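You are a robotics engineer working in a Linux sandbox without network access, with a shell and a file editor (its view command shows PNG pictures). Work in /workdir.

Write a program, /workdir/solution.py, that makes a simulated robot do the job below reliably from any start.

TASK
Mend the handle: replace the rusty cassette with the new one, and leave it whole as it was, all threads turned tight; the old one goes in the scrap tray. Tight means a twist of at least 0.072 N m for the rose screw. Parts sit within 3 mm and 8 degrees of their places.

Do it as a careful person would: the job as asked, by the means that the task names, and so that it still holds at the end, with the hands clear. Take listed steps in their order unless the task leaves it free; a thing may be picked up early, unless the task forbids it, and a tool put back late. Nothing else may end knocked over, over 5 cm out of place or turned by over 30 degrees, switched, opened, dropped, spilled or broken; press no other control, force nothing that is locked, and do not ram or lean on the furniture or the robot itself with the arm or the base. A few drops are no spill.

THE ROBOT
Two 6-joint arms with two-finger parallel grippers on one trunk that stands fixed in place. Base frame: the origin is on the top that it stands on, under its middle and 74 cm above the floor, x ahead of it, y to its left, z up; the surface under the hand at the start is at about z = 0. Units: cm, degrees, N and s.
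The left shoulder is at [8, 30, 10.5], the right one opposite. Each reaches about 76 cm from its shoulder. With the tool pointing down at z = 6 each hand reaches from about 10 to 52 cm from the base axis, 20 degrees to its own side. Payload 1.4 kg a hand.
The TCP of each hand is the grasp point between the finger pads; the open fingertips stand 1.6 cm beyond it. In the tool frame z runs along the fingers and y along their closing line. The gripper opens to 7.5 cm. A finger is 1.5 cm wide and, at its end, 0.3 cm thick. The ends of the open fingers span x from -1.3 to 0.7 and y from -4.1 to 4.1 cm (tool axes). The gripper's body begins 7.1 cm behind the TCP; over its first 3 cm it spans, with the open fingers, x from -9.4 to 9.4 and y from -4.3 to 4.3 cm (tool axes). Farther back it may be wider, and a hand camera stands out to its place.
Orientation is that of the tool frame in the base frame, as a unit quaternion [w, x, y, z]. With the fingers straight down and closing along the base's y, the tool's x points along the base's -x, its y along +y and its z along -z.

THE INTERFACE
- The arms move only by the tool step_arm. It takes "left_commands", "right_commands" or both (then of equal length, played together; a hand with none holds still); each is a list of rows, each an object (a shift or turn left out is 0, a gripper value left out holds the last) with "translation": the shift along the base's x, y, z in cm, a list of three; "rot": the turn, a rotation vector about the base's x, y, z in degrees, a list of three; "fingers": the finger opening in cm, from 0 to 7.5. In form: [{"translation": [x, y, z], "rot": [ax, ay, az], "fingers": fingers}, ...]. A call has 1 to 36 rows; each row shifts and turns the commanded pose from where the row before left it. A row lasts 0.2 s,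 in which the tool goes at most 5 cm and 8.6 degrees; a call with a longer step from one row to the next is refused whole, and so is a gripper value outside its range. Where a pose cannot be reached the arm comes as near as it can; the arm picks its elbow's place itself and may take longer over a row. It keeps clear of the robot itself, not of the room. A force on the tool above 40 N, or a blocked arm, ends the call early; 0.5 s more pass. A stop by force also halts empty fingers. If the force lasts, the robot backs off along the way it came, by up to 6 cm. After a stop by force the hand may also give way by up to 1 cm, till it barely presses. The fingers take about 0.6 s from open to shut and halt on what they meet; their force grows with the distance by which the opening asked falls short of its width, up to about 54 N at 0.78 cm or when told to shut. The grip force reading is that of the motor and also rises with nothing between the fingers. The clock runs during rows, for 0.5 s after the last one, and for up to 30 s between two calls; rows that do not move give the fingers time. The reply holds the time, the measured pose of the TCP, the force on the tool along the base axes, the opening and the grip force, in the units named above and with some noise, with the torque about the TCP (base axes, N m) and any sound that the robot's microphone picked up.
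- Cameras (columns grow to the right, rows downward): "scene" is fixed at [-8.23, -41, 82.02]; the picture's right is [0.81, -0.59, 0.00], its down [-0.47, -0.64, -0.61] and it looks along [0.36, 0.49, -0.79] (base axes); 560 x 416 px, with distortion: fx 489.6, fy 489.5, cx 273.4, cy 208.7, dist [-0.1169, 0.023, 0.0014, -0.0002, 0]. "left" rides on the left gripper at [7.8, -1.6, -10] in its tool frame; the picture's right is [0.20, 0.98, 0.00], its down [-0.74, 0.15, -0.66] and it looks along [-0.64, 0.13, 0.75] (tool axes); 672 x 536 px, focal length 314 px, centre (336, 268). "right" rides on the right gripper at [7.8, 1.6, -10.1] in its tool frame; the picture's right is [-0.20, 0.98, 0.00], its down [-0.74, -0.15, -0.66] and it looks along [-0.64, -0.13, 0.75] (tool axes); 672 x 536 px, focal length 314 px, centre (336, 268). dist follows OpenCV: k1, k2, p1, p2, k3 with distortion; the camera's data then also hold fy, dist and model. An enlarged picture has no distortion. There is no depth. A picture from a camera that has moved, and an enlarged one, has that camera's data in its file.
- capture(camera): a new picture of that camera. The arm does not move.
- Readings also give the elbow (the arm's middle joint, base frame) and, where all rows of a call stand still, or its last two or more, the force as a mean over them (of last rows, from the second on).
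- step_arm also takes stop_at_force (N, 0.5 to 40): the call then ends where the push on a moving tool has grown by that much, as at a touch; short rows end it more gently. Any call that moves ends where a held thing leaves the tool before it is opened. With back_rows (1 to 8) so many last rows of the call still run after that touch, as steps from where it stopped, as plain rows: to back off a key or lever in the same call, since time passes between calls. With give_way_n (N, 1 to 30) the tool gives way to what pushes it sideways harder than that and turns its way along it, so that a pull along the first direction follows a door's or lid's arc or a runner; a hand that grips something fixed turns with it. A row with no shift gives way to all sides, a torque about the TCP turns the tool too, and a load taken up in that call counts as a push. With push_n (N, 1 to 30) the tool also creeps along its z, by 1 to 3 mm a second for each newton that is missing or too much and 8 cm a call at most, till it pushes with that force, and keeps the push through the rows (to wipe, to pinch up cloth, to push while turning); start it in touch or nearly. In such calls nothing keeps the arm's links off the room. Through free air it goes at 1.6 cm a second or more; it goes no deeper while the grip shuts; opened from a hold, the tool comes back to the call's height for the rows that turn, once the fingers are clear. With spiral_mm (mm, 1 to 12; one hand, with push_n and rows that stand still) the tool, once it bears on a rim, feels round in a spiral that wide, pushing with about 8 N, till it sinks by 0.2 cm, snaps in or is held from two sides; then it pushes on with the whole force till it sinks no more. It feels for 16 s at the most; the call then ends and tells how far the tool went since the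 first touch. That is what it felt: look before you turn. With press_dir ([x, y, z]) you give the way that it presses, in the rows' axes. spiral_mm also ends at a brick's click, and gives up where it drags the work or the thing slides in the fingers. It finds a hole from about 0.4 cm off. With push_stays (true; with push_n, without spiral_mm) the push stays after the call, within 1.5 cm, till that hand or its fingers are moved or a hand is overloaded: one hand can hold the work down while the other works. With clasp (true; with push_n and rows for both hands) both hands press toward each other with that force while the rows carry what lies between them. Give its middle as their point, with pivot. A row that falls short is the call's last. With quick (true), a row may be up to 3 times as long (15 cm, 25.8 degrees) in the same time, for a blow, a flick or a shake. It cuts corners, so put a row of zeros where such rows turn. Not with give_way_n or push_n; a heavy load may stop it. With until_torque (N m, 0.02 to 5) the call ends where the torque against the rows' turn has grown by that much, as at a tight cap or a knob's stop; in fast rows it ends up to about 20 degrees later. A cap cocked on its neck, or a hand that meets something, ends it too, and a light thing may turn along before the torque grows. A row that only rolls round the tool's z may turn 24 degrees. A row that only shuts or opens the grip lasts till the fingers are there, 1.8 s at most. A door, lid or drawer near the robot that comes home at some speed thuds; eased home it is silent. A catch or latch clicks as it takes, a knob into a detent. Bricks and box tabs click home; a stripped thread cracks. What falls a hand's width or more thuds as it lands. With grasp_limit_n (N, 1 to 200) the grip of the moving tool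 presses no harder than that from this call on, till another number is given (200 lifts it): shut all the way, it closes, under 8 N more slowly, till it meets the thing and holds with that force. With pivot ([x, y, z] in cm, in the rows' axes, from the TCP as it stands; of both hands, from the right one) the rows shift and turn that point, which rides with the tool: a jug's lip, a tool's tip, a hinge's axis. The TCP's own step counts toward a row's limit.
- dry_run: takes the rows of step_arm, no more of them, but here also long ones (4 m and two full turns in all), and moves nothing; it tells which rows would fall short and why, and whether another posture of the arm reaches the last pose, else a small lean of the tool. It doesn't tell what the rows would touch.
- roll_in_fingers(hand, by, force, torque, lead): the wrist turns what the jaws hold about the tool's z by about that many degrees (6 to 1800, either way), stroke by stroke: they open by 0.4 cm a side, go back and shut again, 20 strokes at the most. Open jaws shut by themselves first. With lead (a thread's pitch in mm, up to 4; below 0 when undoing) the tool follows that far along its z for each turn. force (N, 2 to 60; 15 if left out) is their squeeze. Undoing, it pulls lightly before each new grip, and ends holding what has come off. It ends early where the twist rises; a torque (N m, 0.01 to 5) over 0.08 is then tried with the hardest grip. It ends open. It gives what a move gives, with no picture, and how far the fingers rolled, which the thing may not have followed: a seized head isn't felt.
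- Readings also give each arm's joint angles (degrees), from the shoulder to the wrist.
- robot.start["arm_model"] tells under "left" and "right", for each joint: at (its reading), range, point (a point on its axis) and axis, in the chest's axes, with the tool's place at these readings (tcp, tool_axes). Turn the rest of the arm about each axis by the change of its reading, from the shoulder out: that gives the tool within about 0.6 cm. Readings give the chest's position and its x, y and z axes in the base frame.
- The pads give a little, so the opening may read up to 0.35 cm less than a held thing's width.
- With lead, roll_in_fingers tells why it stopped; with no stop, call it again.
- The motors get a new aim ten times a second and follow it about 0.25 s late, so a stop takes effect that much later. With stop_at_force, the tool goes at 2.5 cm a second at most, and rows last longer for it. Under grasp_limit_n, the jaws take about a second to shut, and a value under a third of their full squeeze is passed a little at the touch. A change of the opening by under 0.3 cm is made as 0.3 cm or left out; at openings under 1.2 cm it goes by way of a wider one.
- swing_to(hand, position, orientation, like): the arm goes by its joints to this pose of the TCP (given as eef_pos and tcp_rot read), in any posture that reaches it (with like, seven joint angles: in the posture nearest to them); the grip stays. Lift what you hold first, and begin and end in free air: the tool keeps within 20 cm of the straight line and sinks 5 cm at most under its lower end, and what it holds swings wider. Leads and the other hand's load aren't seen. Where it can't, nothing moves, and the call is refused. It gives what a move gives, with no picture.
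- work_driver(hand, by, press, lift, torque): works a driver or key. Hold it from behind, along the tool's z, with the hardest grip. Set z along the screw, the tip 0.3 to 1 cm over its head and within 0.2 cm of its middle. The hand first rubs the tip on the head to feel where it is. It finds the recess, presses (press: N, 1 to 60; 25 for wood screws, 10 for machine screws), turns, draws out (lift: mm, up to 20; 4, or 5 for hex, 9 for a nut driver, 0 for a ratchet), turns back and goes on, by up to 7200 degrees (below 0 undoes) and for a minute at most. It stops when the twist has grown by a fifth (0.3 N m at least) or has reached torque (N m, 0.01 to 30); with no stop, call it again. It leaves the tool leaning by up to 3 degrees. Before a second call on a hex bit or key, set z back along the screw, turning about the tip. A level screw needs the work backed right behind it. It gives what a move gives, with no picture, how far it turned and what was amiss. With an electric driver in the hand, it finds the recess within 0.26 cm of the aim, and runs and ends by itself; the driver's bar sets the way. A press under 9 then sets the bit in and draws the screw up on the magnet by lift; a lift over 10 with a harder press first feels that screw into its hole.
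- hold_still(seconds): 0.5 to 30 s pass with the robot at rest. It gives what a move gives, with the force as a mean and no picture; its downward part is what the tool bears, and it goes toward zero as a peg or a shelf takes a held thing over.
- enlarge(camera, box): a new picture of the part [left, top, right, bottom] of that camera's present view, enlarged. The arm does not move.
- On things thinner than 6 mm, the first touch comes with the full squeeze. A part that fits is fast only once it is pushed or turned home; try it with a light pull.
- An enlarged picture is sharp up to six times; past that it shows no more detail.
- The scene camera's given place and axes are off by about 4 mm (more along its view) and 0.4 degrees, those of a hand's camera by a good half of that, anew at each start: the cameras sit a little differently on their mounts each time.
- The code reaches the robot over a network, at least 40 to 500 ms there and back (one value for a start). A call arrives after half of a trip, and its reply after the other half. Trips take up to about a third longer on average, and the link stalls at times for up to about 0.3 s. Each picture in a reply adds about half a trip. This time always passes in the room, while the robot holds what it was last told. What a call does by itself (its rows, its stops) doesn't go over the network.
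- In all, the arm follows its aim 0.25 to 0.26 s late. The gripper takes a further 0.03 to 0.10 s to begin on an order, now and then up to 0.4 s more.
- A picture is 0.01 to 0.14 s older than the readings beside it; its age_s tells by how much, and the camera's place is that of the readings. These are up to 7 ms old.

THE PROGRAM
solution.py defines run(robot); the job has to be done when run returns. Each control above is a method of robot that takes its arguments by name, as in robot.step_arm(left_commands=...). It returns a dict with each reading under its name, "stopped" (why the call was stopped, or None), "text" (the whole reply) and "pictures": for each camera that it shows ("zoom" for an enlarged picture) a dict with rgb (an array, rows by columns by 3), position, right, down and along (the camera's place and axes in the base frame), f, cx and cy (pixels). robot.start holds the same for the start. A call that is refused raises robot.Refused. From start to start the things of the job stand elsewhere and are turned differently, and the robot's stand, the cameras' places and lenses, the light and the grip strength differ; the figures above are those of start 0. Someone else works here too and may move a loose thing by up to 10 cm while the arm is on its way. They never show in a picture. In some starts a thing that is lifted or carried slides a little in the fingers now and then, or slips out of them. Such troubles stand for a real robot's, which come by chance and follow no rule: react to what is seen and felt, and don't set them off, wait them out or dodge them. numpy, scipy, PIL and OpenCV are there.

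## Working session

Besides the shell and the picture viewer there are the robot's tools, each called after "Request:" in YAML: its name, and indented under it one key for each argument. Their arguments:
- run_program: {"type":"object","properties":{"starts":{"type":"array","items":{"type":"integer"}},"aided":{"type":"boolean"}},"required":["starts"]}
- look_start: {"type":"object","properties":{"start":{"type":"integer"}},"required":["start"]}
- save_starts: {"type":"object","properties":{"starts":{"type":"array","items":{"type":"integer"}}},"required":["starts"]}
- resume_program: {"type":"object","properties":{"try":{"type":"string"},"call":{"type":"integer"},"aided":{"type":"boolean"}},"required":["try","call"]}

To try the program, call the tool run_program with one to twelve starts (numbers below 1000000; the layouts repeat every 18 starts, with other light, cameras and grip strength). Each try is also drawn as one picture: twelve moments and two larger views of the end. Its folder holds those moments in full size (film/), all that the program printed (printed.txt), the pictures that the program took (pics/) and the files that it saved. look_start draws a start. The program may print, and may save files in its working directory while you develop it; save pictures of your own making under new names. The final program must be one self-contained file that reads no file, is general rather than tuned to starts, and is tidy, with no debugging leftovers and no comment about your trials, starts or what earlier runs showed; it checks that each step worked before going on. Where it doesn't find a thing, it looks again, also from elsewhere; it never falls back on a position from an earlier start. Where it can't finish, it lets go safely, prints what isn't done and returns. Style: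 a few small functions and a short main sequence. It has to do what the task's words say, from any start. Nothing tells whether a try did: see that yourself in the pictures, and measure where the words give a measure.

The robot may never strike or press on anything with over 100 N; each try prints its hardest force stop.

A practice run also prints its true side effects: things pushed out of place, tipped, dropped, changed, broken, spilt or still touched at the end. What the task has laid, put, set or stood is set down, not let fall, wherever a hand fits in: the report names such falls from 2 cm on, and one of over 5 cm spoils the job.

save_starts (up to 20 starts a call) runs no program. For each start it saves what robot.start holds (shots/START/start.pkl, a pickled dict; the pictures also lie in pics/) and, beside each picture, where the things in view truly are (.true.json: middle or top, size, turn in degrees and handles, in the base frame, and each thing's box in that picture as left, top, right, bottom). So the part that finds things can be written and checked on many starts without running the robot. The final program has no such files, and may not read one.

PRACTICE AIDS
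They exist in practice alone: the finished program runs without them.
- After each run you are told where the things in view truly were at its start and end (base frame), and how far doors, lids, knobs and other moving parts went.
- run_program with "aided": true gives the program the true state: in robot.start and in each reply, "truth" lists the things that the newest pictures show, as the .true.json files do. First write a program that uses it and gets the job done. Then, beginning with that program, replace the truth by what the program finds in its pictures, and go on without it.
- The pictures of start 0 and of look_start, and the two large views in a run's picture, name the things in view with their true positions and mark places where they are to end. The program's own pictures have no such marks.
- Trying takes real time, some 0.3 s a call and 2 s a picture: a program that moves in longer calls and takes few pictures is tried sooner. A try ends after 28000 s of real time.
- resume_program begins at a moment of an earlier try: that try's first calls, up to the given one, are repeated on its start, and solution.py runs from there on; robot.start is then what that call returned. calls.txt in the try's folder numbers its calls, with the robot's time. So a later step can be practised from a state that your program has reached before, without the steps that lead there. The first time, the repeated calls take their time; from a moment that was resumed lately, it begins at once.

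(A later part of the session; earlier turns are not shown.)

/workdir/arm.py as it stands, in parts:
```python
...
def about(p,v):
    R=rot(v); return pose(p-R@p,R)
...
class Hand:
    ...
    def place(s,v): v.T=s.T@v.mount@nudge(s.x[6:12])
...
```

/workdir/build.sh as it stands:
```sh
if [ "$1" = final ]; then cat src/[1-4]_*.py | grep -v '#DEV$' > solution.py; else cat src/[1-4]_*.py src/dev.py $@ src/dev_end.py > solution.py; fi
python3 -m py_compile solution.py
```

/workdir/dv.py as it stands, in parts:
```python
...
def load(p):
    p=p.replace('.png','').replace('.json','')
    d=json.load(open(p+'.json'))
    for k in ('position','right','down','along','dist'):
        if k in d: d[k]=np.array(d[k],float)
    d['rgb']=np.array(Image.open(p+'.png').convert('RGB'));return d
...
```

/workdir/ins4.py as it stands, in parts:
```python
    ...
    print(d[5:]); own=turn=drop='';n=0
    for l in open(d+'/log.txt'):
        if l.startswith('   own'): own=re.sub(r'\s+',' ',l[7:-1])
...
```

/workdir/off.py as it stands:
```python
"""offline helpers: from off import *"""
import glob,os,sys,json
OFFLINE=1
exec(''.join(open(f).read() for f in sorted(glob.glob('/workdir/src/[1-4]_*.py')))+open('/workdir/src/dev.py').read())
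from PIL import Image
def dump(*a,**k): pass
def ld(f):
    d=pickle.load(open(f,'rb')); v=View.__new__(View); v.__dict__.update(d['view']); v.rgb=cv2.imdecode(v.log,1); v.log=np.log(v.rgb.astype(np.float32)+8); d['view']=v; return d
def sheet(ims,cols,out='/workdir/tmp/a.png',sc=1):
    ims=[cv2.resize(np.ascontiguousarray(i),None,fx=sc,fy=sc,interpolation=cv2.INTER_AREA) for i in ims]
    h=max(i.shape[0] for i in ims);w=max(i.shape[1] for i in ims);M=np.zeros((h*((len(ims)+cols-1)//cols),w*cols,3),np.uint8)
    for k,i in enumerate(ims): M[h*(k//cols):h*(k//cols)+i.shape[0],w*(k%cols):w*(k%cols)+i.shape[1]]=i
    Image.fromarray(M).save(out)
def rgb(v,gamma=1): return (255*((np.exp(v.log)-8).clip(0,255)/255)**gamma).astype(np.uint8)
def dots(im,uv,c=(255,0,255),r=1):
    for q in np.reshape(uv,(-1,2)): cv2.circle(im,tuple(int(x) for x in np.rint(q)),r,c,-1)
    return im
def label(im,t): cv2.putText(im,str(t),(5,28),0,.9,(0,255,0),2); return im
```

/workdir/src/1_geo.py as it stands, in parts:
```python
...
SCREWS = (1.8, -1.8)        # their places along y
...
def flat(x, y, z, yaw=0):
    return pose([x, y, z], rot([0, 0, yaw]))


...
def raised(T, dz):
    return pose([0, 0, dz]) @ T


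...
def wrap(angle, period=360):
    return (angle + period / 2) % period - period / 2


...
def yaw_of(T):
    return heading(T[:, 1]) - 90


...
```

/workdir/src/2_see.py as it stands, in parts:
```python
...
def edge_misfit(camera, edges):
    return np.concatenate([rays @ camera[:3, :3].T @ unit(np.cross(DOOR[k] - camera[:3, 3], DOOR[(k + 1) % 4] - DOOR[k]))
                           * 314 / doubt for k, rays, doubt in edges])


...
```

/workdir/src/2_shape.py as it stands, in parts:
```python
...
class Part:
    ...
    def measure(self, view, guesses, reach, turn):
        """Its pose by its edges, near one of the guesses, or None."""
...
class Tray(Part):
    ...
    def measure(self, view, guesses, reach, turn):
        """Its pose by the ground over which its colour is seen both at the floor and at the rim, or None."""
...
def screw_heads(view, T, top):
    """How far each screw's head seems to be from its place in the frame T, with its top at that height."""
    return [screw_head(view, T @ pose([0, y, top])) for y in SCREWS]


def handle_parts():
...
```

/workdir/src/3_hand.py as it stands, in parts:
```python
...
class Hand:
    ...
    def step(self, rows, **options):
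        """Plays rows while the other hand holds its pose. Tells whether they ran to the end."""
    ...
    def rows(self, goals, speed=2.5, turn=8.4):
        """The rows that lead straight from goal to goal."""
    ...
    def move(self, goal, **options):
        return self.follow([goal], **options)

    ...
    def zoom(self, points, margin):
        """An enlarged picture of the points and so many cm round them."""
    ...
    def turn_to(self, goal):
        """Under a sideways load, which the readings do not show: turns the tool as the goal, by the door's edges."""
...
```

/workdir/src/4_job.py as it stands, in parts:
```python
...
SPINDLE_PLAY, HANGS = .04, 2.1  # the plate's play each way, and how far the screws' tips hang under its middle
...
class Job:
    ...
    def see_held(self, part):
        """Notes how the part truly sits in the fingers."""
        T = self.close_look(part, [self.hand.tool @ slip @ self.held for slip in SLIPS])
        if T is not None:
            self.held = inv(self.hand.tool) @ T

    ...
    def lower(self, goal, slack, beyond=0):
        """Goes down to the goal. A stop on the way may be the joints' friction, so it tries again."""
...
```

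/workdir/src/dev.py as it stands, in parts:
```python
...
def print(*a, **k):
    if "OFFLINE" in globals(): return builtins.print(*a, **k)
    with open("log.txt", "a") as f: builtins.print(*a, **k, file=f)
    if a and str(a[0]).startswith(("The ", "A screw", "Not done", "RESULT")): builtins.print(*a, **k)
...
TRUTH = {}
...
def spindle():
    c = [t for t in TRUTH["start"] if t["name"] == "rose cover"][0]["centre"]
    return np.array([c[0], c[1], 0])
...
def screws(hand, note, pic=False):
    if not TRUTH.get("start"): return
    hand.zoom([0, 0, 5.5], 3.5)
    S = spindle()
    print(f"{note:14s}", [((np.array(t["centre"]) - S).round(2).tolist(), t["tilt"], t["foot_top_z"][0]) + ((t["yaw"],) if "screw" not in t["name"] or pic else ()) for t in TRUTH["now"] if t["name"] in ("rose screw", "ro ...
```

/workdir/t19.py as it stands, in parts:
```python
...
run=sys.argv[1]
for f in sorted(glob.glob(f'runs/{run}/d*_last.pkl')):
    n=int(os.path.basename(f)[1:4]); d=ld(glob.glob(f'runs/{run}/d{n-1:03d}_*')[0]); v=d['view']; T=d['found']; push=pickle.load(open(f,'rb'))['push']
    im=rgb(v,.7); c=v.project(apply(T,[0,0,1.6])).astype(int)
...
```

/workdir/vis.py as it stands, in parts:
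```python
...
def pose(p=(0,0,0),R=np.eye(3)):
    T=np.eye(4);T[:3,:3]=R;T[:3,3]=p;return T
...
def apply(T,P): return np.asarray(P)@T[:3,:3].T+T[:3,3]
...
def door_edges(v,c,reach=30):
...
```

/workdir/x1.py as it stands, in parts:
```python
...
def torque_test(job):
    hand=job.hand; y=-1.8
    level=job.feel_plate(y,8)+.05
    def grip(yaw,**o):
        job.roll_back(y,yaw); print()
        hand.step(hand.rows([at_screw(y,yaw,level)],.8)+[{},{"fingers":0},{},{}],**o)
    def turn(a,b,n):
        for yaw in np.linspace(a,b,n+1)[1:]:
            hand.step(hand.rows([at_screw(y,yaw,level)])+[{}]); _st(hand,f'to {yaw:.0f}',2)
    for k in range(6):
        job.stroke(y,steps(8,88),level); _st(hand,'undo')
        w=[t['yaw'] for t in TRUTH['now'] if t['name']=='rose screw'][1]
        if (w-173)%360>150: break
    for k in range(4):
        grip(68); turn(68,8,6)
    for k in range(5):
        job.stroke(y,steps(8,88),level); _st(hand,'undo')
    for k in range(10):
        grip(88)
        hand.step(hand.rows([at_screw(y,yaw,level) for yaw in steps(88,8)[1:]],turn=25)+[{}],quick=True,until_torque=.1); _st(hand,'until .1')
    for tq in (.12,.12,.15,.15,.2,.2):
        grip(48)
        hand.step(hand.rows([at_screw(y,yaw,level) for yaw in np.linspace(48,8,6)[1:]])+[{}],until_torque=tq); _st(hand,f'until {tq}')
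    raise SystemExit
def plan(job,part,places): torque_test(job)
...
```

View /workdir/tmp/a.png

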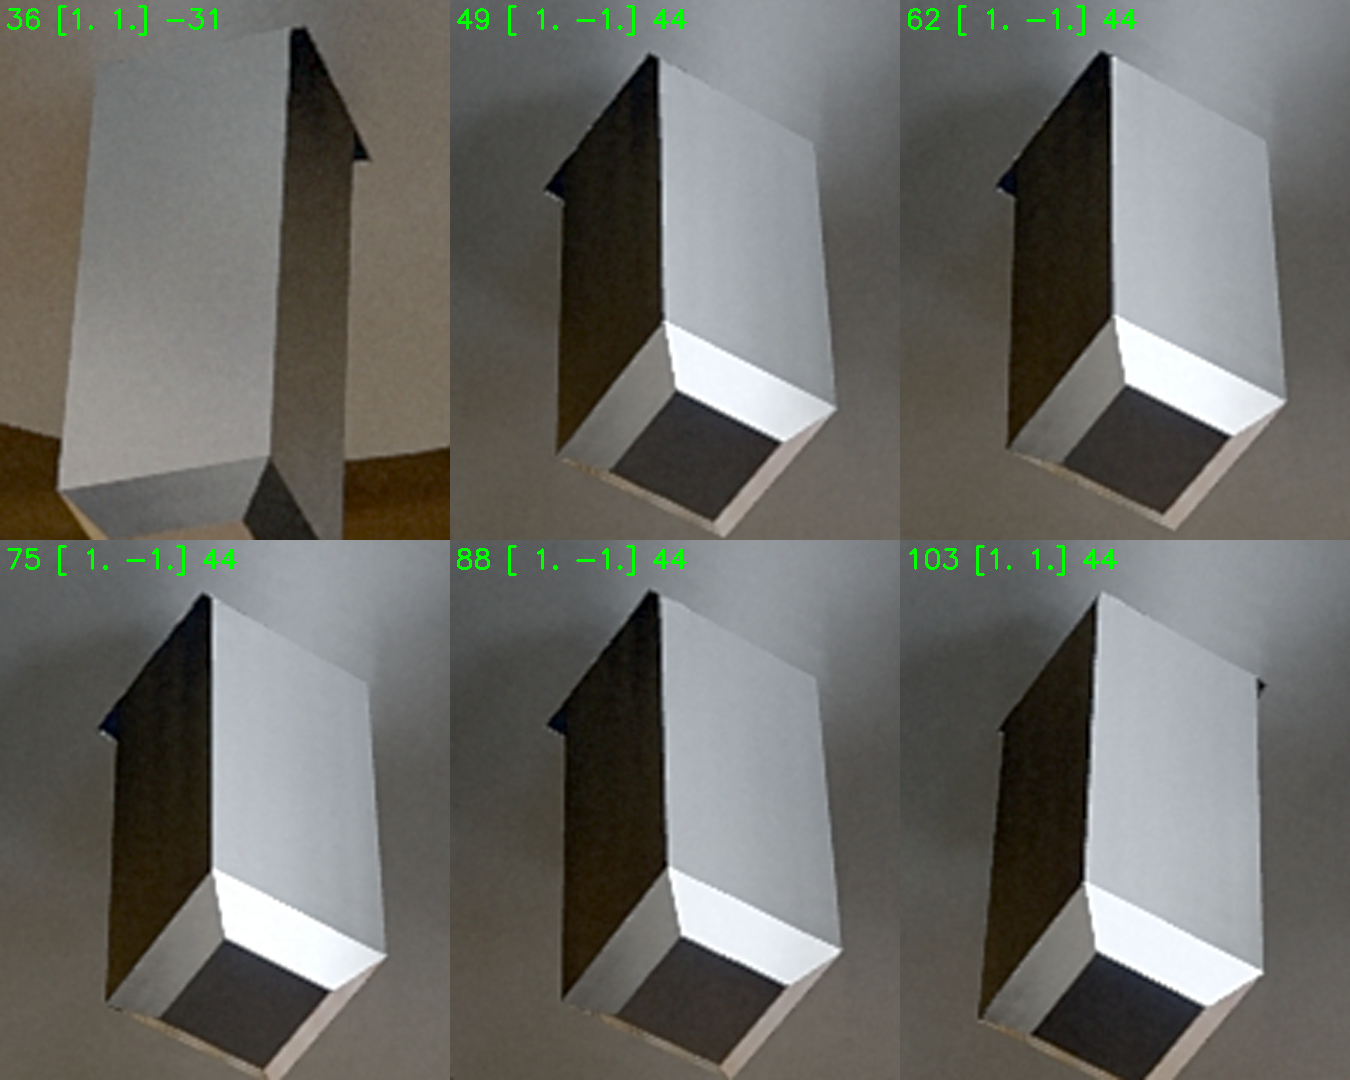

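```bash
cd /workdir; cat > t20.py <<'E'
from off import *
import re
pl=handle_parts()[2]
def cam_fix(d):
    v,tool=d['view'],d['tool']; e=door_edges(v,10)
    f=least_squares(lambda x:np.r_[edge_misfit(pose(x[:3])@about(tool[:3,3],x[3:])@v.T,e),x/[.1,.1,.1,.4,.4,.4]],np.zeros(6),loss='soft_l1')
    return pose(f.x[:3])@about(tool[:3,3],f.x[3:])
for run in sorted(glob.glob(f'runs/{sys.argv[1]}*')):
    print(run[5:]); L=open(run+'/log.txt').read().split('\n'); res=[]; drop=None
    for l in L:
        if l.startswith('drop'): drop=[x for x in eval(l[15:l.rindex(')]')+2])[2:]]
        if l.startswith('truly') and drop:
            s=eval(l[15:l.rindex(')]')+2])[2:]
            res.append(' '.join(f'{b[1]}/{b[2]}/{wrap(b[3]-a[3]):.0f}' for a,b in zip(drop,s))); drop=None
    for f,r in zip(sorted(glob.glob(f'{run}/d*_last.pkl')),res):
        n=int(os.path.basename(f)[1:4]); z=ld(glob.glob(f'{run}/d{n-1:03d}_*')[0]); d=ld(f); e=ld(glob.glob(f'{run}/d{n+1:03d}_*')[0])
        if z['found'] is None: print('  none',r); continue
        own=screw_heads(z['view'],z['found'],1.2); held=inv(z['tool'])@z['found']; out=[]
        for q in (d,e):
            R=(cam_fix(q)@q['tool']@held)[:3,:3]; yaw=wrap(yaw_of(pose(R=R)),180)
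            c=d['push']*.04*(1-abs(yaw)/6)
            out.append(np.ravel([(c+R@(o+[0,y,-2.1]))[:2]-[0,y*np.sign(R[1,1])] for o,y in zip(own,SCREWS)]))
        print(f'  {n:3d}',d['push'][:2].astype(int),round(yaw_of(d['tool'])),out[0],out[1],r)
E
OMP_NUM_THREADS=1 python3 t20.py 055_start202
```

```text
055_start202
   36 [1 1] -31 [-0.01  0.02 -0.01 -0.02] [-0.01  0.02 -0.01 -0.03] 0/3.3/0 0/3.3/0
   49 [ 1 -1] 44 [-0.02 -0.01 -0.01 -0.  ] [-0.02 -0.   -0.01  0.01] 0/3.3/0 0/3.3/0
   62 [ 1 -1] 44 [-0.  0.  0.  0.] [-0.01  0.01 -0.01  0.01] 0/3.3/0 0/3.3/0
   75 [ 1 -1] 44 [ 0.   -0.   -0.01  0.  ] [ 0.01  0.   -0.    0.01] 0/3.3/0 0/3.3/0
   88 [ 1 -1] 44 [ 0.   -0.   -0.    0.01] [ 0.   -0.   -0.    0.01] 10/3.4/5 0/3.3/-31
  103 [1 1] 44 [ 0.   -0.01  0.    0.01] [ 0.01 -0.    0.01  0.01] 0/3.3/0 0/3.3/0
```

```bash
cd /workdir; cat drop.sh; grep -n "STEP\|PLAN plate\|   to \[0.  0.  4.5" runs/055_start202/log.txt | sed -n 10,40p | cut -c1-100; ls -la runs/055_start202/d088_last.pkl; python3 - <<'E'
import pickle
d=pickle.load(open('/workdir/runs/055_start202/d088_last.pkl','rb')); print(d.keys(), d['side'])
E
```

```text
cat > solution.py <<F
import numpy as np,pickle
SEED,N,H,A=$1,$2,$3,$4
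def T(robot,s):
    r=robot.enlarge(camera="right",box=[230,190,440,358])
    t=sorted((t for t in r["truth"] if t["name"] in("rose screw","rose plate")),key=lambda t:-t["centre"][1])
    return t," ".join(f'{x["tilt"]}/{x["foot_top_z"][0]}' for x in t if x["tilt"]<60)
def run(robot):
    out=[]; rng=np.random.default_rng(SEED)
    def go(rows,**k): return robot.step_arm(right_commands=rows,left_commands=[{}]*len(rows),**k)
    s=go([{"translation":[0,0,H]},{}]); t,txt=T(robot,s); out.append(txt); now=np.zeros(3)
    up=lambda t:[x for x in t if x["name"]=="rose screw" and x["tilt"]<40 and abs(x["centre"][0]-28)<1]
    for k in range(N):
        want=rng.uniform(-1,1,3)*[1.3,1.3,2]*A
        s=go([{"rot":(want-now).tolist()},{}],pivot=[0,0,-1.5]); now=want
        s=go([{"fingers":5.8},{},{}])
        t,a=T(robot,s)
        s=go([{"rot":(-now).tolist()},{"translation":[0,0,-.45-H/2]},{"translation":[0,0,-.45-H/2]},{}],pivot=[0,0,-1.5]); now=np.zeros(3)
        s=go([{"translation":(.7*np.subtract([27.54,-.08,7.02],s["right_eef_pos"])).tolist()},{},{"fingers":0},{},{}])
        t,b=T(robot,s)
        s=go([{"translation":[0,0,(.9+H)/4]}]*4+[{}])
        t,c=T(robot,s); out.append(a+" | "+("=" if a==b else b)+" | "+c)
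        if not up(t): out.append("THROWN"); break
    open("out.txt","w").write("\n".join(out)+"\n")
F
133:=== STEP 9 bring after call 261 t 592.6
146:=== STEP 10 bring after call 284 t 627.7
158:=== STEP 11 bring after call 305 t 666.1
159:PLAN plate left yaw -75 lean 14 666.1 call 305
165:   to [0.  0.  4.5] 0 yaw -30 690.0 call 316
189:=== STEP 12 bring after call 350 t 735.1
190:PLAN plate right yaw 45 lean 0 735.1 call 350
196:   to [0.  0.  4.5] 0 yaw 45 759.6 call 360
219:=== STEP 13 bring after call 394 t 794.5
220:PLAN plate right yaw 44 lean 0 794.5 call 394
226:   to [0.  0.  4.5] 0 yaw 45 810.6 call 403
249:=== STEP 14 bring after call 436 t 844.2
250:PLAN plate right yaw 44 lean 0 844.2 call 436
256:   to [0.  0.  4.5] 0 yaw 45 862.2 call 446
279:=== STEP 15 bring after call 479 t 896.0
280:PLAN plate right yaw 44 lean 0 896.0 call 479
287:   to [0.  0.  4.5] 0 yaw 45 916.1 call 491
313:PLAN plate right yaw 44 lean 0 957.5 call 530
320:   to [0.  0.  4.5] 0 yaw 45 973.0 call 539
344:=== STEP 16 tries after call 573 t 1008.0
372:=== STEP 17 tries after call 637 t 1168.0
424:=== STEP 18 bring after call 749 t 1422.6
449:=== STEP 19 bring after call 791 t 1501.2
-rw-r--r-- 1 agent agent 476565 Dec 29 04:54 runs/055_start202/d088_last.pkl
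dict_keys(['view', 'tool', 'side', 'width', 'origin', 'error', 'truth', 'goal', 'held', 'push']) right
```

```bash
cd /workdir
cat > b1.py <<'E'
RESUME=("055_start202",15)
def tr(hand):
    hand.zoom([0,0,5.5],3.5); S=spindle()
    return sorted([(*(np.array(t["centre"])-S).round(1),t["tilt"],t["foot_top_z"][0],t["yaw"]) for t in TRUTH["now"] if t["name"]=="rose screw"],key=lambda t:-t[1])
def bench(self,place):
    hand=self.hand; rng=np.random.default_rng(SEED); out=open("out.txt","w")
    self.lower(raised(place,3)@inv(self.held),.3); self.lower(raised(place,1.6)@inv(self.held),.3)
    for k in range(N):
        speed,pre,err=METHODS[k%len(METHODS)]; push=None; miss=np.r_[rng.uniform(-err,err,2),0]
        for it in range(2):
            self.see_held(self.plate)
            first,second=screw_heads(self.view,hand.tool@self.held,1.2)
            if not norm(first-second)<.7: print("LOST",file=out); out.close(); raise SystemExit
            yaw,off=np.clip(np.degrees((first-second)[0]/3.6),-5,5),place[:3,:3]@(first+second)/2
            push=-np.sign(off)*[1,1,0] if push is None else push
            x,y,_=np.clip(np.degrees((off-miss+(pre>0)*push*.04*(1-abs(yaw)/6))/HANGS),-3,3)
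            goal=pose(pre*push)@about(place[:3,3]+[0,0,.4],[-y,x,0])@place@flat(0,0,0,yaw)@inv(self.held)
            hand.move(raised(goal,1.1)); hand.turn_to(goal)
        a=tr(hand); hand.move(raised(goal,.15),speed=speed); f=hand.force; b=tr(hand)
        level=pose(pre*push)@place@inv(self.held)
        hand.move(raised(level,.15)); hand.move(raised(level,1.1),speed=.25); c=tr(hand)
        sh=lambda a,b:" ".join(f"{q[2]}/{q[3]}/{wrap(q[4]-p[4]):.0f}" for p,q in zip(a,b))
        print(k,speed,pre,miss[:2],"own",first[:2],second[:2],"push",push[:2].astype(int),f"t {-y:.1f} {x:.1f} {yaw:.1f} |",sh(a,b),"|",sh(b,c),file=out,flush=True)
        if len(c)<2 or max(q[2] for q in c)>30: break
    out.close(); raise Done
class Done(Exception): pass
Job.lower_screws=bench
_m = Job.mount
def mount(job, part):
    _m(job, part)
    if part is job.plate:
        for k in range(4): _m(job, part)
Job.mount = mount
E
sed -i 's/raise SystemExit/raise Done/' b1.py
echo 'SEED,N,METHODS=1,45,[(1,.3,0),(.4,.3,0),(.1,.3,0)]' > b0.py; sh build.sh b0.py b1.py
```

```text
(no output)
```

Request:
resume_program:
  try: "055_start202"
  call: 479
  aided: true

```text
start 202: the program ran to its end; ended at 938 s after 32 calls; force stops 0; side effects: handle plate is still touched; picture: runs/056_start202/film.png
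truly, at the start (base frame, cm): new cassette middle [13.8, -6.8, 0.5], turned -51.0 degrees; rose cover middle [28.0, -2.5, 4.8], turned -90.0 degrees; door lever middle [28.0, 2.4, 8.1], turned -90.0 degrees; handle scrap top [36.3, 20.9, 0.4], turned -111.0 degrees; scrap tray middle [36.3, 20.9, 1.1], turned -111.0 degrees; cross screwdriver middle [21.3, 31.2, 1.5], turned -109.0 degrees; door handle leaflet middle [57.9, 0.4, 13.3], turned -80.0 degrees
truly, at the end (base frame, cm): new cassette middle [28.0, -2.5, 4.0], turned -90.0 degrees; rose plate middle [28.0, -2.5, 5.9], turned -91.0 degrees; rose screw middle [28.0, -0.7, 5.2], turned 30.0 degrees; rose screw middle [28.0, -4.3, 5.2], turned -138.0 degrees; rose cover middle [24.1, 4.6, 4.8], turned -88.0 degrees; door lever middle [33.8, -5.1, 2.8], turned -90.0 degrees; rusty cassette middle [36.2, 21.0, 0.9], turned -111.0 degrees; handle scrap top [36.3, 20.9, 0.4], turned -111.0 degrees; cross screwdriver middle [21.3, 31.2, 1.5], turned -109.0 degrees; scrap tray middle [36.3, 20.9, 1.1], turned -111.0 degrees; door handle leaflet middle [57.9, 0.4, 13.3], turned -80.0 degrees
RESULT CRASH TypeError("print() got multiple values for keyword argument 'file'") 937.0
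```

```bash
cd /workdir; cat runs/056*/out.txt | tr -s ' '
```

```text
(no output)
```

```bash
cd /workdir; sed -i 's/ print("LOST"/ builtins.print("LOST"/; s/^        print(k,speed/        builtins.print(k,speed/' b1.py; sh build.sh b0.py b1.py
```

```text
(no output)
```

Request:
resume_program:
  try: "055_start202"
  call: 479
  aided: true

```text
start 202: the program ran to its end; ended at 1599 s after 480 calls; force stops 0; side effects: handle plate is still touched; picture: runs/057_start202/film.png
truly, at the start (base frame, cm): new cassette middle [13.8, -6.8, 0.5], turned -51.0 degrees; rose cover middle [28.0, -2.5, 4.8], turned -90.0 degrees; door lever middle [28.0, 2.4, 8.1], turned -90.0 degrees; handle scrap top [36.3, 20.9, 0.4], turned -111.0 degrees; scrap tray middle [36.3, 20.9, 1.1], turned -111.0 degrees; cross screwdriver middle [21.3, 31.2, 1.5], turned -109.0 degrees; door handle leaflet middle [57.9, 0.4, 13.3], turned -80.0 degrees
truly, at the end (base frame, cm): new cassette middle [28.0, -2.5, 4.0], turned -88.0 degrees; rose plate middle [28.0, -2.5, 5.7], turned -91.0 degrees; rose screw middle [28.2, -0.7, 4.9], turned 45.0 degrees; rose screw middle [30.4, -5.5, 3.8], turned -105.0 degrees; rose cover middle [24.1, 4.6, 4.8], turned -88.0 degrees; door lever middle [33.8, -5.1, 2.8], turned -90.0 degrees; rusty cassette middle [36.2, 21.0, 0.9], turned -111.0 degrees; handle scrap top [36.3, 20.9, 0.4], turned -111.0 degrees; cross screwdriver middle [21.3, 31.2, 1.5], turned -109.0 degrees; scrap tray middle [36.3, 20.9, 1.1], turned -111.0 degrees; door handle leaflet middle [57.9, 0.4, 13.3], turned -80.0 degrees
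RESULT CRASH Done() 1598.0
```

```bash
cd /workdir; cat runs/057*/out.txt | tr -s ' ' | sed 's/\[0. 0.\] own//'
```

```text
0 1 0.3  [-0.03 0. ] [0.02 0.01] push [ 1 -1] t 0.8 0.7 -0.8 | 4.9/6/-0 4.7/0/-0 | 5.2/0/0 5.2/0/0
1 0.4 0.3  [0.02 0.11] [-0.03 0.04] push [ 1 -1] t -1.1 0.9 0.7 | 4.7/0/-0 4.7/0/-1 | 4.9/0/0 5.0/0/0
2 0.1 0.3  [-0.03 0.04] [-0.02 0.04] push [ 1 -1] t -0.1 0.5 -0.1 | 4.7/0/-0 4.7/0/-1 | 5.0/1/0 5.0/1/0
3 1 0.3  [-0.03 0.03] [-0.01 0.03] push [ 1 -1] t 0.2 0.6 -0.3 | 4.7/0/-0 4.7/0/-0 | 5.0/0/0 5.0/0/0
4 0.4 0.3  [-0.03 0.04] [-0.03 0.05] push [ 1 -1] t -0.2 0.3 -0.1 | 4.7/0/-0 4.7/0/-1 | 4.9/0/0 5.0/0/0
5 0.1 0.3  [-0.03 0.03] [-0.02 0.04] push [ 1 -1] t 0.0 0.4 -0.3 | 4.7/0/-0 4.7/0/-0 | 5.1/0/0 5.1/0/0
6 1 0.3  [-0.02 0.03] [-0.02 0.03] push [ 1 -1] t 0.2 0.6 -0.0 | 4.7/0/-0 4.7/0/-0 | 4.9/1/0 5.0/1/0
7 0.4 0.3  [-0.03 0.03] [-0.03 0.04] push [ 1 -1] t 0.0 0.3 -0.1 | 4.7/0/-0 4.7/0/-0 | 4.9/1/0 5.0/1/0
8 0.1 0.3  [-0.03 0.03] [-0.03 0.03] push [ 1 -1] t 0.2 0.3 -0.1 | 4.7/0/-0 4.7/0/-0 | 5.1/0/0 5.1/0/0
9 1 0.3  [-0.03 0.03] [-0.01 0.03] push [ 1 -1] t 0.1 0.6 -0.3 | 4.7/0/-0 4.7/0/-0 | 5.1/0/0 5.1/0/0
10 0.4 0.3  [-0.04 0.03] [-0.02 0.04] push [ 1 -1] t -0.0 0.2 -0.4 | 4.7/0/-0 4.7/0/-0 | 5.1/0/0 5.1/0/0
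11 0.1 0.3  [-0.03 0.03] [-0.02 0.03] push [ 1 -1] t 0.2 0.5 -0.1 | 4.7/0/-0 4.7/0/-0 | 4.9/0/0 4.9/0/0
12 1 0.3  [-0.02 0.03] [-0.03 0.04] push [ 1 -1] t 0.0 0.5 0.1 | 4.7/0/-0 4.7/0/-0 | 4.9/0/0 4.9/0/0
13 0.4 0.3  [-0.03 0.03] [-0.02 0.03] push [ 1 -1] t 0.3 0.5 -0.1 | 4.7/0/-0 4.7/0/-0 | 4.8/0/0 4.8/0/0
14 0.1 0.3  [-0.03 0.04] [-0.01 0.05] push [ 1 -1] t -0.2 0.6 -0.3 | 4.7/0/-0 4.7/0/-0 | 4.9/0/0 4.9/0/0
15 1 0.3  [-0.02 0.03] [-0.03 0.03] push [ 1 -1] t 0.3 0.5 0.1 | 4.7/0/-0 4.7/0/-0 | 5.1/0/0 5.2/0/0
16 0.4 0.3  [-0.03 0.03] [-0.03 0.03] push [ 1 -1] t 0.3 0.4 0.0 | 4.7/0/-0 4.7/0/-0 | 5.2/0/0 5.2/0/0
17 0.1 0.3  [-0.03 0.03] [-0.01 0.03] push [ 1 -1] t 0.4 0.6 -0.3 | 4.7/0/-0 4.7/0/-0 | 5.0/0/0 5.0/0/0
18 1 0.3  [-0.02 0.02] [-0.01 0.03] push [ 1 -1] t 0.5 0.7 -0.1 | 4.7/0/-0 4.7/0/-0 | 5.0/0/0 5.0/0/0
19 0.4 0.3  [-0.01 0.03] [-0.01 0.02] push [ 1 -1] t 0.5 0.9 0.0 | 4.7/0/-0 4.7/0/-0 | 5.1/0/0 5.1/0/0
20 0.1 0.3  [-0.01 0.02] [-0.03 0.04] push [ 1 -1] t 0.2 0.6 0.3 | 4.7/0/-0 4.7/0/-0 | 4.9/1/0 4.8/1/0
21 1 0.3  [-0.01 0.02] [-0.03 0.04] push [ 1 -1] t 0.2 0.6 0.3 | 4.7/0/-0 4.7/0/-0 | 4.9/0/0 5.0/0/0
22 0.4 0.3  [-0.01 0.02] [-0.02 0.04] push [ 1 -1] t 0.3 0.7 0.1 | 4.7/0/-0 4.7/0/-0 | 5.0/0/0 5.0/0/0
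23 0.1 0.3  [-0.03 0.01] [-0. 0.03] push [ 1 -1] t 0.5 0.7 -0.4 | 4.7/0/-0 4.7/0/-0 | 5.0/0/0 5.0/0/0
24 1 0.3  [-0.01 0.07] [-0.02 0.03] push [ 1 -1] t -0.3 0.7 0.1 | 4.7/0/-0 4.7/0/-0 | 4.9/0/0 4.9/0/0
25 0.4 0.3  [-0.03 0.04] [-0.01 0.03] push [ 1 -1] t 0.0 0.6 -0.3 | 4.7/0/-0 4.7/0/-0 | 4.9/0/0 4.9/0/0
26 0.1 0.3  [-0.02 0.04] [-0.02 0.03] push [ 1 -1] t 0.1 0.6 0.0 | 4.7/0/-0 4.7/0/-0 | 4.9/0/0 4.9/0/0
27 1 0.3  [-0.02 0.03] [-0.02 0.03] push [ 1 -1] t 0.2 0.6 -0.0 | 4.7/0/-0 4.7/0/-0 | 4.8/0/0 4.8/0/0
28 0.4 0.3  [-0.02 0.03] [0.01 0.03] push [ 1 -1] t 0.2 0.9 -0.4 | 4.7/0/-0 4.7/0/-0 | 4.9/1/0 4.9/1/0
29 0.1 0.3  [-0.01 0.03] [-0. 0.02] push [ 1 -1] t 0.4 1.0 -0.1 | 4.7/0/-0 4.7/0/-0 | 4.9/1/0 4.9/1/0
30 1 0.3  [-0. 0.03] [-0.02 0.03] push [ 1 -1] t 0.4 0.8 0.3 | 4.7/0/-0 4.7/0/-0 | 5.0/0/0 5.0/0/0
31 0.4 0.3  [0.12 0.12] [-0.02 0.04] push [-1 -1] t -1.5 0.8 2.3 | 4.7/0/0 5.0/11/-0 | 5.0/2/0 5.4/25/0
32 0.1 0.3  [0.03 0.02] [ 0.32 -0.18] push [-1 1] t 2.0 3.0 -4.5 | 4.9/4/-0 5.0/8/-0 | 5.0/4/0 3.8/84/-0
LOST
```

```bash
cd /workdir; cat > b2.py <<'E'
import json
def tr():
    S=spindle()
    return sorted([[*(np.array(t["centre"])-S).round(1).tolist(),t["tilt"],t["foot_top_z"][0],t["yaw"]] for t in TRUTH["now"] if t["name"]=="rose screw"],key=lambda t:-t[1])
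def bench(self,place):
    global dump
    dump=lambda *a,**k:None
    hand=self.hand; rng=np.random.default_rng(int(abs(self.origin).sum()*1e4)); out=open("out.txt","w"); t0=time.time()
    self.lower(raised(place,3)@inv(self.held),.3); self.lower(raised(place,1.4)@inv(self.held),.3); lift=None
    for k in range(N):
        speed,err=rng.choice(SPEEDS),rng.choice(ERRS); miss=np.r_[rng.uniform(-err,err,2),0]
        view=hand.zoom(apply(hand.tool@self.held,self.plate.bodies[0]),.6); T=self.plate.measure(view,[hand.tool@self.held],.3,6); a=tr()
        if T is None: break
        self.held=inv(hand.tool)@T
        first,second=screw_heads(view,T,1.2)
        if not norm(first-second)<.7:
            builtins.print(json.dumps(dict(k=k,lift=lift,a=a,lost=1)),file=out); break
        if norm(first-second)>.15: miss*=0
        yaw,off=np.clip(np.degrees((first-second)[0]/3.6),-5,5),place[:3,:3]@(first+second)/2
        push=-np.sign(off)*[1,1,0]
        x,y,_=np.clip(np.degrees((off-miss+push*.04*(1-abs(yaw)/6))/HANGS),-3,3)
        goal=pose(.3*push)@about(place[:3,3]+[0,0,.4],[-y,x,0])@place@flat(0,0,0,yaw)@inv(self.held)
        hand.move(raised(goal,1.1)); hand.turn_to(goal)
        hand.move(raised(goal,.15),speed=speed); f=hand.force; hand.zoom([0,0,5.5],3.5); b=tr()
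        builtins.print(json.dumps(dict(k=k,lift=lift,a=a,b=b,speed=speed,miss=miss[:2].tolist(),own=[(place[:3,:3]@o)[:2].tolist() for o in (first,second)[::1 if place[0,0]>0 else -1]],push=push[:2].tolist(),trim=[-y,x,yaw],turn=hand.turn.tolist(),cam=yaw_of(hand.tool),f=f.tolist())),file=out,flush=True)
        if len(b)<2 or max(q[3] for q in b)>30 or time.time()-t0>LIMIT: break
        lift=dict(speed=rng.choice(LIFTS),push=rng.choice([-.3,0,.3],2).tolist(),yaw=rng.uniform(-1.5,1.5))
        level=pose([*lift["push"],0])@place@flat(0,0,0,lift["yaw"])@inv(self.held)
        hand.step(hand.rows([raised(level,.15)])+[{}]+hand.rows([raised(level,1.2)],lift["speed"])+[{}])
    out.close(); raise Done
class Done(Exception): pass
Job.lower_screws=bench
_p=Job.park
Job.park=lambda job,part: job.mount(part) if part is job.plate else _p(job,part)
E
echo 'N,LIMIT,SPEEDS,ERRS,LIFTS=150,2400,[1.1,.4,.1],[0,0,.04],[.1,.3,1.1]' > b0.py; sh build.sh b0.py b2.py
```

```text
(no output)
```

Request:
run_program:
  starts: [212,213,214,215,216,217,218,219,220,221,222,223]
  aided: true

```text
start 212: the program ran to its end; ended at 578 s after 287 calls; force stops 0; side effects: handle plate is still touched; picture: runs/058_start212/film.png
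truly, at the start (base frame, cm): new cassette middle [28.7, -20.9, 0.5], turned 159.0 degrees; rose cover middle [33.0, -7.5, 4.8], turned -90.0 degrees; door lever middle [33.0, -2.6, 8.1], turned -90.0 degrees; handle scrap top [45.5, 25.9, 0.4], turned -67.0 degrees; scrap tray middle [45.5, 25.9, 1.1], turned -67.0 degrees; cross screwdriver middle [31.9, 19.5, 1.5], turned -93.0 degrees; door handle leaflet middle [67.8, 1.9, 13.3], turned -96.0 degrees
truly, at the end (base frame, cm): new cassette middle [28.7, -20.9, 0.5], turned 159.0 degrees; rose plate middle [33.0, -7.5, 5.9], turned -89.0 degrees; rose screw middle [33.2, -5.7, 5.1], turned 6.0 degrees; rose screw middle [32.9, -9.4, 5.4], turned -108.0 degrees; rose cover middle [29.1, -0.6, 4.8], turned -90.0 degrees; door lever middle [38.7, -10.0, 2.8], turned -90.0 degrees; rusty cassette middle [33.0, -7.5, 4.0], turned -90.0 degrees; handle scrap top [45.5, 25.9, 0.4], turned -67.0 degrees; cross screwdriver middle [31.9, 19.5, 1.5], turned -93.0 degrees; scrap tray middle [45.5, 25.9, 1.1], turned -67.0 degrees; door handle leaflet middle [67.8, 1.9, 13.3], turned -96.0 degrees
RESULT CRASH Done() 577.4

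start 213: the program ran to its end; ended at 286 s after 305 calls; force stops 0; side effects: none; picture: runs/058_start213/film.png
truly, at the start (base frame, cm): new cassette middle [33.9, -24.7, 0.5], turned -72.0 degrees; rose cover middle [28.0, -2.5, 4.8], turned -90.0 degrees; door lever middle [28.0, 2.4, 8.1], turned -90.0 degrees; handle scrap top [41.0, 29.5, 0.4], turned -63.0 degrees; scrap tray middle [41.0, 29.5, 1.1], turned -63.0 degrees; cross screwdriver middle [21.2, 32.2, 1.5], turned -122.0 degrees; door handle leaflet middle [57.2, -4.7, 13.3], turned -95.0 degrees
truly, at the end (base frame, cm): new cassette middle [33.9, -24.7, 0.5], turned -72.0 degrees; rose cover middle [28.0, -2.5, 4.9], turned -84.0 degrees; door lever middle [22.4, -5.5, 2.8], turned -91.0 degrees; handle scrap top [41.0, 29.5, 0.4], turned -63.0 degrees; cross screwdriver middle [21.2, 32.2, 1.5], turned -122.0 degrees; scrap tray middle [41.0, 29.5, 1.1], turned -63.0 degrees
The cover: it has slipped out of the fingers.
The cover: it is not where it was.
Not done, as the cover cannot be found: pull off the cover, undo the first screw, undo the second screw, lift off the plate, scrap the rusty cassette, fit the new cassette, fit the plate, tighten the first screw, tighten the second screw, press on the cover, press on the lever.
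RESULT ended 286.4

start 214: the program ran to its end; ended at 618 s after 283 calls; force stops 0; side effects: handle plate is still touched; picture: runs/058_start214/film.png
truly, at the start (base frame, cm): new cassette middle [38.4, -22.4, 0.5], turned 113.0 degrees; rose cover middle [33.0, 2.5, 4.8], turned -90.0 degrees; door lever middle [33.0, 7.4, 8.1], turned -90.0 degrees; handle scrap top [49.2, 31.5, 0.4], turned -104.0 degrees; scrap tray middle [49.2, 31.5, 1.1], turned -104.0 degrees; cross screwdriver middle [20.4, 26.7, 1.5], turned -63.0 degrees; door handle leaflet middle [60.8, -1.0, 13.3], turned -98.0 degrees
truly, at the end (base frame, cm): new cassette middle [38.4, -22.4, 0.5], turned 113.0 degrees; rose plate middle [33.0, 2.5, 5.2], turned -92.0 degrees; rose screw middle [38.7, 64.7, 0.3], turned 131.0 degrees; rose screw middle [33.0, 0.7, 4.7], turned -125.0 degrees; rose cover middle [29.2, 9.5, 4.8], turned -60.0 degrees; door lever middle [27.4, 0.2, 2.8], turned -89.0 degrees; rusty cassette middle [33.0, 2.5, 4.0], turned -89.0 degrees; door handle leaflet middle [60.8, -1.0, 13.3], turned -98.0 degrees; cross screwdriver middle [20.4, 26.7, 1.5], turned -63.0 degrees; scrap tray middle [49.2, 31.5, 1.1], turned -104.0 degrees
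The lever: something is in the way down.
The lever: something is in the way down.
RESULT CRASH Done() 617.4

start 215: the program ran to its end; ended at 707 s after 383 calls; force stops 0; side effects: none; picture: runs/058_start215/film.png
truly, at the start (base frame, cm): new cassette middle [27.1, -38.9, 0.5], turned 119.0 degrees; rose cover middle [33.0, -17.5, 4.8], turned -90.0 degrees; door lever middle [33.0, -12.6, 8.1], turned -90.0 degrees; handle scrap top [50.7, 11.6, 0.4], turned -58.0 degrees; door handle leaflet middle [61.9, -22.7, 13.3], turned -106.0 degrees; scrap tray middle [50.7, 11.6, 1.1], turned -58.0 degrees; cross screwdriver middle [22.3, 1.5, 1.5], turned -106.0 degrees
truly, at the end (base frame, cm): new cassette middle [27.1, -38.9, 0.5], turned 119.0 degrees; rose plate middle [33.0, -17.5, 4.9], turned -96.0 degrees; rose screw middle [33.0, -15.7, 4.7], turned 65.0 degrees; rose screw middle [33.0, -19.3, 4.7], turned -94.0 degrees; rose cover middle [29.1, -10.4, 4.8], turned -61.0 degrees; door lever middle [27.4, -20.3, 2.8], turned -90.0 degrees; rusty cassette middle [33.0, -17.5, 4.0], turned -90.0 degrees; handle scrap top [50.7, 11.6, 0.4], turned -58.0 degrees; cross screwdriver middle [22.3, 1.5, 1.5], turned -106.0 degrees; door handle leaflet middle [61.9, -22.7, 13.3], turned -106.0 degrees; scrap tray middle [50.7, 11.6, 1.1], turned -58.0 degrees
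RESULT CRASH Done() 706.6

start 216: the program ran to its end; ended at 526 s after 268 calls; force stops 0; side effects: handle plate is still touched; handle screw0 is still touched; picture: runs/058_start216/film.png
truly, at the start (base frame, cm): new cassette middle [25.3, -23.7, 0.5], turned 161.0 degrees; rose cover middle [23.0, -12.5, 4.8], turned -90.0 degrees; door lever middle [23.0, -7.6, 8.1], turned -90.0 degrees; handle scrap top [33.6, 15.8, 0.4], turned -76.0 degrees; scrap tray middle [33.6, 15.8, 1.1], turned -76.0 degrees; door handle leaflet middle [54.1, 4.1, 13.3], turned -96.0 degrees; cross screwdriver middle [12.7, 7.0, 1.5], turned -109.0 degrees
truly, at the end (base frame, cm): new cassette middle [25.3, -23.7, 0.5], turned 161.0 degrees; rose plate middle [23.0, -12.5, 5.4], turned -88.0 degrees; rose screw middle [21.9, -11.2, 6.2], turned 120.0 degrees; rose screw middle [23.0, -14.3, 4.7], turned -68.0 degrees; rose cover middle [19.1, -5.5, 4.8], turned -61.0 degrees; door lever middle [17.5, -15.2, 2.8], turned -90.0 degrees; rusty cassette middle [23.0, -12.5, 4.0], turned -85.0 degrees; handle scrap top [33.6, 15.8, 0.4], turned -76.0 degrees; cross screwdriver middle [12.7, 7.0, 1.5], turned -109.0 degrees; scrap tray middle [33.6, 15.8, 1.1], turned -76.0 degrees; door handle leaflet middle [54.1, 4.1, 13.3], turned -96.0 degrees
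RESULT CRASH Done() 525.5

start 217: the program ran to its end; ended at 522 s after 226 calls; force stops 0; side effects: handle plate is still touched; picture: runs/058_start217/film.png
truly, at the start (base frame, cm): new cassette middle [22.5, -20.5, 0.5], turned 69.0 degrees; rose cover middle [28.0, -2.5, 4.8], turned -90.0 degrees; door lever middle [28.0, 2.4, 8.1], turned -90.0 degrees; handle scrap top [38.5, 27.8, 0.4], turned -76.0 degrees; scrap tray middle [38.5, 27.8, 1.1], turned -76.0 degrees; cross screwdriver middle [19.6, 22.6, 1.5], turned -113.0 degrees; door handle leaflet middle [57.5, -4.6, 13.3], turned -97.0 degrees
truly, at the end (base frame, cm): new cassette middle [22.5, -20.5, 0.5], turned 69.0 degrees; rose plate middle [28.0, -2.5, 5.3], turned -90.0 degrees; rose screw middle [28.2, -0.6, 5.3], turned -22.0 degrees; rose screw middle [27.8, -4.3, 4.9], turned -28.0 degrees; rose cover middle [28.0, 9.4, 4.8], turned -30.0 degrees; door lever middle [22.5, -5.3, 2.8], turned -90.0 degrees; rusty cassette middle [27.9, -2.6, 4.0], turned -90.0 degrees; handle scrap top [38.5, 27.8, 0.4], turned -76.0 degrees; cross screwdriver middle [19.6, 22.6, 1.5], turned -113.0 degrees; scrap tray middle [38.5, 27.8, 1.1], turned -76.0 degrees; door handle leaflet middle [57.5, -4.6, 13.3], turned -97.0 degrees
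RESULT CRASH Done() 521.0

start 218: the program ran to its end; ended at 514 s after 242 calls; force stops 0; side effects: handle plate is still touched; picture: runs/058_start218/film.png
truly, at the start (base frame, cm): new cassette middle [36.4, -33.1, 0.5], turned 167.0 degrees; rose cover middle [33.0, -22.5, 4.8], turned -90.0 degrees; door lever middle [33.0, -17.6, 8.1], turned -90.0 degrees; cross screwdriver middle [32.1, 7.4, 1.5], turned -118.0 degrees; door handle leaflet middle [67.3, -19.7, 13.3], turned -91.0 degrees; scrap tray middle [49.9, 2.8, 1.1], turned -82.0 degrees
truly, at the end (base frame, cm): new cassette middle [36.4, -33.1, 0.5], turned 167.0 degrees; rose plate middle [33.0, -22.5, 5.7], turned -90.0 degrees; rose screw middle [33.2, -20.6, 5.1], turned -171.0 degrees; rose screw middle [32.8, -24.3, 5.0], turned 163.0 degrees; rose cover middle [29.0, -15.5, 4.8], turned -61.0 degrees; door lever middle [27.3, -25.2, 2.8], turned -90.0 degrees; rusty cassette middle [33.0, -22.5, 4.0], turned -89.0 degrees; handle scrap top [49.9, 2.8, 0.4], turned -82.0 degrees; scrap tray middle [49.9, 2.8, 1.1], turned -82.0 degrees; cross screwdriver middle [32.1, 7.4, 1.5], turned -118.0 degrees; door handle leaflet middle [67.3, -19.7, 13.3], turned -91.0 degrees
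RESULT CRASH Done() 513.9

start 219: the program ran to its end; ended at 545 s after 290 calls; force stops 0; side effects: handle plate is still touched; picture: runs/058_start219/film.png
truly, at the start (base frame, cm): new cassette middle [31.5, -44.4, 0.5], turned -88.0 degrees; rose cover middle [23.0, -17.5, 4.8], turned -90.0 degrees; door lever middle [23.0, -12.6, 8.1], turned -90.0 degrees; scrap tray middle [31.2, 17.5, 1.1], turned -98.0 degrees; door handle leaflet middle [53.7, -8.4, 13.3], turned -101.0 degrees; cross screwdriver middle [11.0, 10.6, 1.5], turned -94.0 degrees
truly, at the end (base frame, cm): new cassette middle [31.5, -44.4, 0.5], turned -88.0 degrees; rose plate middle [23.0, -17.5, 5.6], turned -90.0 degrees; rose screw middle [23.1, -15.6, 5.6], turned 20.0 degrees; rose screw middle [23.1, -19.3, 4.8], turned 11.0 degrees; rose cover middle [19.1, -10.5, 4.8], turned -60.0 degrees; door lever middle [17.4, -20.2, 2.8], turned -90.0 degrees; rusty cassette middle [22.9, -17.6, 4.0], turned -90.0 degrees; handle scrap top [31.2, 17.5, 0.4], turned -98.0 degrees; scrap tray middle [31.2, 17.5, 1.1], turned -98.0 degrees; door handle leaflet middle [53.7, -8.4, 13.3], turned -101.0 degrees; cross screwdriver middle [11.0, 10.6, 1.5], turned -94.0 degrees
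RESULT CRASH Done() 544.4

start 220: the program ran to its end; ended at 680 s after 401 calls; force stops 0; side effects: none; picture: runs/058_start220/film.png
truly, at the start (base frame, cm): new cassette middle [13.8, -6.8, 0.5], turned -51.0 degrees; rose cover middle [28.0, -2.5, 4.8], turned -90.0 degrees; door lever middle [28.0, 2.4, 8.1], turned -90.0 degrees; handle scrap top [36.3, 20.9, 0.4], turned -111.0 degrees; scrap tray middle [36.3, 20.9, 1.1], turned -111.0 degrees; cross screwdriver middle [21.3, 31.2, 1.5], turned -109.0 degrees; door handle leaflet middle [57.9, 0.4, 13.3], turned -80.0 degrees
truly, at the end (base frame, cm): new cassette middle [13.8, -6.8, 0.5], turned -51.0 degrees; rose plate middle [28.0, -2.5, 4.9], turned -90.0 degrees; rose screw middle [28.0, -0.7, 4.7], turned -27.0 degrees; rose screw middle [28.0, -4.3, 4.7], turned -100.0 degrees; rose cover middle [24.2, 4.6, 4.8], turned -86.0 degrees; door lever middle [33.7, -5.2, 2.8], turned -89.0 degrees; rusty cassette middle [28.0, -2.5, 4.0], turned -89.0 degrees; handle scrap top [36.3, 20.9, 0.4], turned -111.0 degrees; cross screwdriver middle [21.3, 31.2, 1.5], turned -109.0 degrees; scrap tray middle [36.3, 20.9, 1.1], turned -111.0 degrees; door handle leaflet middle [57.9, 0.4, 13.3], turned -80.0 degrees
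RESULT CRASH Done() 680.1

start 221: the program ran to its end; ended at 676 s after 395 calls; force stops 1, the hardest at 40 N; side effects: none; picture: runs/058_start221/film.png
truly, at the start (base frame, cm): new cassette middle [19.7, -23.1, 0.5], turned -162.0 degrees; rose cover middle [33.0, -7.5, 4.8], turned -90.0 degrees; door lever middle [33.0, -2.6, 8.1], turned -90.0 degrees; handle scrap top [46.1, 24.4, 0.4], turned -105.0 degrees; scrap tray middle [46.1, 24.4, 1.1], turned -105.0 degrees; cross screwdriver middle [20.1, 12.4, 1.5], turned -58.0 degrees; door handle leaflet middle [65.0, -11.7, 13.3], turned -97.0 degrees
truly, at the end (base frame, cm): new cassette middle [19.7, -23.1, 0.5], turned -162.0 degrees; rose plate middle [33.0, -7.5, 4.9], turned -94.0 degrees; rose screw middle [33.0, -5.7, 4.7], turned 113.0 degrees; rose screw middle [32.8, -9.4, 4.7], turned 58.0 degrees; rose cover middle [29.0, -0.6, 4.8], turned -95.0 degrees; door lever middle [27.3, -10.3, 2.8], turned -90.0 degrees; rusty cassette middle [33.0, -7.5, 4.0], turned -95.0 degrees; handle scrap top [46.1, 24.4, 0.4], turned -105.0 degrees; cross screwdriver middle [20.1, 12.4, 1.5], turned -58.0 degrees; door handle leaflet middle [65.0, -11.7, 13.3], turned -97.0 degrees; scrap tray middle [46.1, 24.4, 1.1], turned -105.0 degrees
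RESULT CRASH Done() 675.8

start 222: the program ran to its end; ended at 509 s after 272 calls; force stops 0; side effects: handle plate is still touched; handle plate does not stay where it was left; handle screw0 does not stay where it was left; handle screw1 does not stay where it was left; picture: runs/058_start222/film.png
truly, at the start (base frame, cm): new cassette middle [45.7, -30.2, 0.5], turned 122.0 degrees; rose cover middle [33.0, -7.5, 4.8], turned -90.0 degrees; door lever middle [33.0, -2.6, 8.1], turned -90.0 degrees; handle scrap top [47.9, 10.0, 0.4], turned -84.0 degrees; cross screwdriver middle [21.7, 20.5, 1.5], turned -128.0 degrees; scrap tray middle [47.9, 10.0, 1.1], turned -84.0 degrees; door handle leaflet middle [68.7, -3.9, 13.3], turned -92.0 degrees
truly, at the end (base frame, cm): new cassette middle [45.7, -30.2, 0.5], turned 122.0 degrees; rose plate middle [33.0, -7.5, 5.4], turned -90.0 degrees; rose screw middle [33.2, -5.6, 5.4], turned 107.0 degrees; rose screw middle [33.0, -9.3, 4.7], turned -126.0 degrees; rose cover middle [29.1, -0.4, 4.8], turned -90.0 degrees; door lever middle [27.5, -10.1, 2.8], turned -90.0 degrees; rusty cassette middle [32.9, -7.6, 4.0], turned -90.0 degrees; handle scrap top [47.9, 10.0, 0.4], turned -84.0 degrees; scrap tray middle [47.9, 10.0, 1.1], turned -84.0 degrees; cross screwdriver middle [21.7, 20.5, 1.5], turned -128.0 degrees; door handle leaflet middle [68.7, -3.9, 13.3], turned -92.0 degrees
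RESULT CRASH Done() 508.6

start 223: the program ran to its end; ended at 529 s after 268 calls; force stops 0; side effects: handle plate is still touched; picture: runs/058_start223/film.png
truly, at the start (base frame, cm): new cassette middle [17.6, -20.1, 0.5], turned 5.0 degrees; rose cover middle [33.0, -7.5, 4.8], turned -90.0 degrees; door lever middle [33.0, -2.6, 8.1], turned -90.0 degrees; handle scrap top [45.1, 23.2, 0.4], turned -109.0 degrees; scrap tray middle [45.1, 23.2, 1.1], turned -109.0 degrees; cross screwdriver middle [18.9, 16.7, 1.5], turned -115.0 degrees; door handle leaflet middle [64.3, -7.8, 13.3], turned -86.0 degrees
truly, at the end (base frame, cm): new cassette middle [17.6, -20.1, 0.5], turned 5.0 degrees; rose plate middle [33.0, -7.5, 5.5], turned -87.0 degrees; rose screw middle [30.0, -5.0, 3.8], turned 88.0 degrees; rose screw middle [43.2, -6.2, 0.3], turned -109.0 degrees; rose cover middle [29.1, -0.5, 4.8], turned -93.0 degrees; door lever middle [27.5, -10.1, 2.8], turned -90.0 degrees; rusty cassette middle [33.0, -7.5, 4.0], turned -91.0 degrees; handle scrap top [45.1, 23.2, 0.4], turned -109.0 degrees; cross screwdriver middle [18.9, 16.7, 1.5], turned -115.0 degrees; door handle leaflet middle [64.3, -7.8, 13.3], turned -86.0 degrees; scrap tray middle [45.1, 23.2, 1.1], turned -109.0 degrees
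RESULT CRASH Done() 528.7
```

```bash
cd /workdir; wc -l runs/058*/out.txt
```

```text
    7 runs/058_start212/out.txt
    2 runs/058_start214/out.txt
   19 runs/058_start215/out.txt
    4 runs/058_start216/out.txt
    1 runs/058_start217/out.txt
    4 runs/058_start218/out.txt
    9 runs/058_start219/out.txt
   21 runs/058_start220/out.txt
   17 runs/058_start221/out.txt
    1 runs/058_start222/out.txt
    2 runs/058_start223/out.txt
   87 total
```

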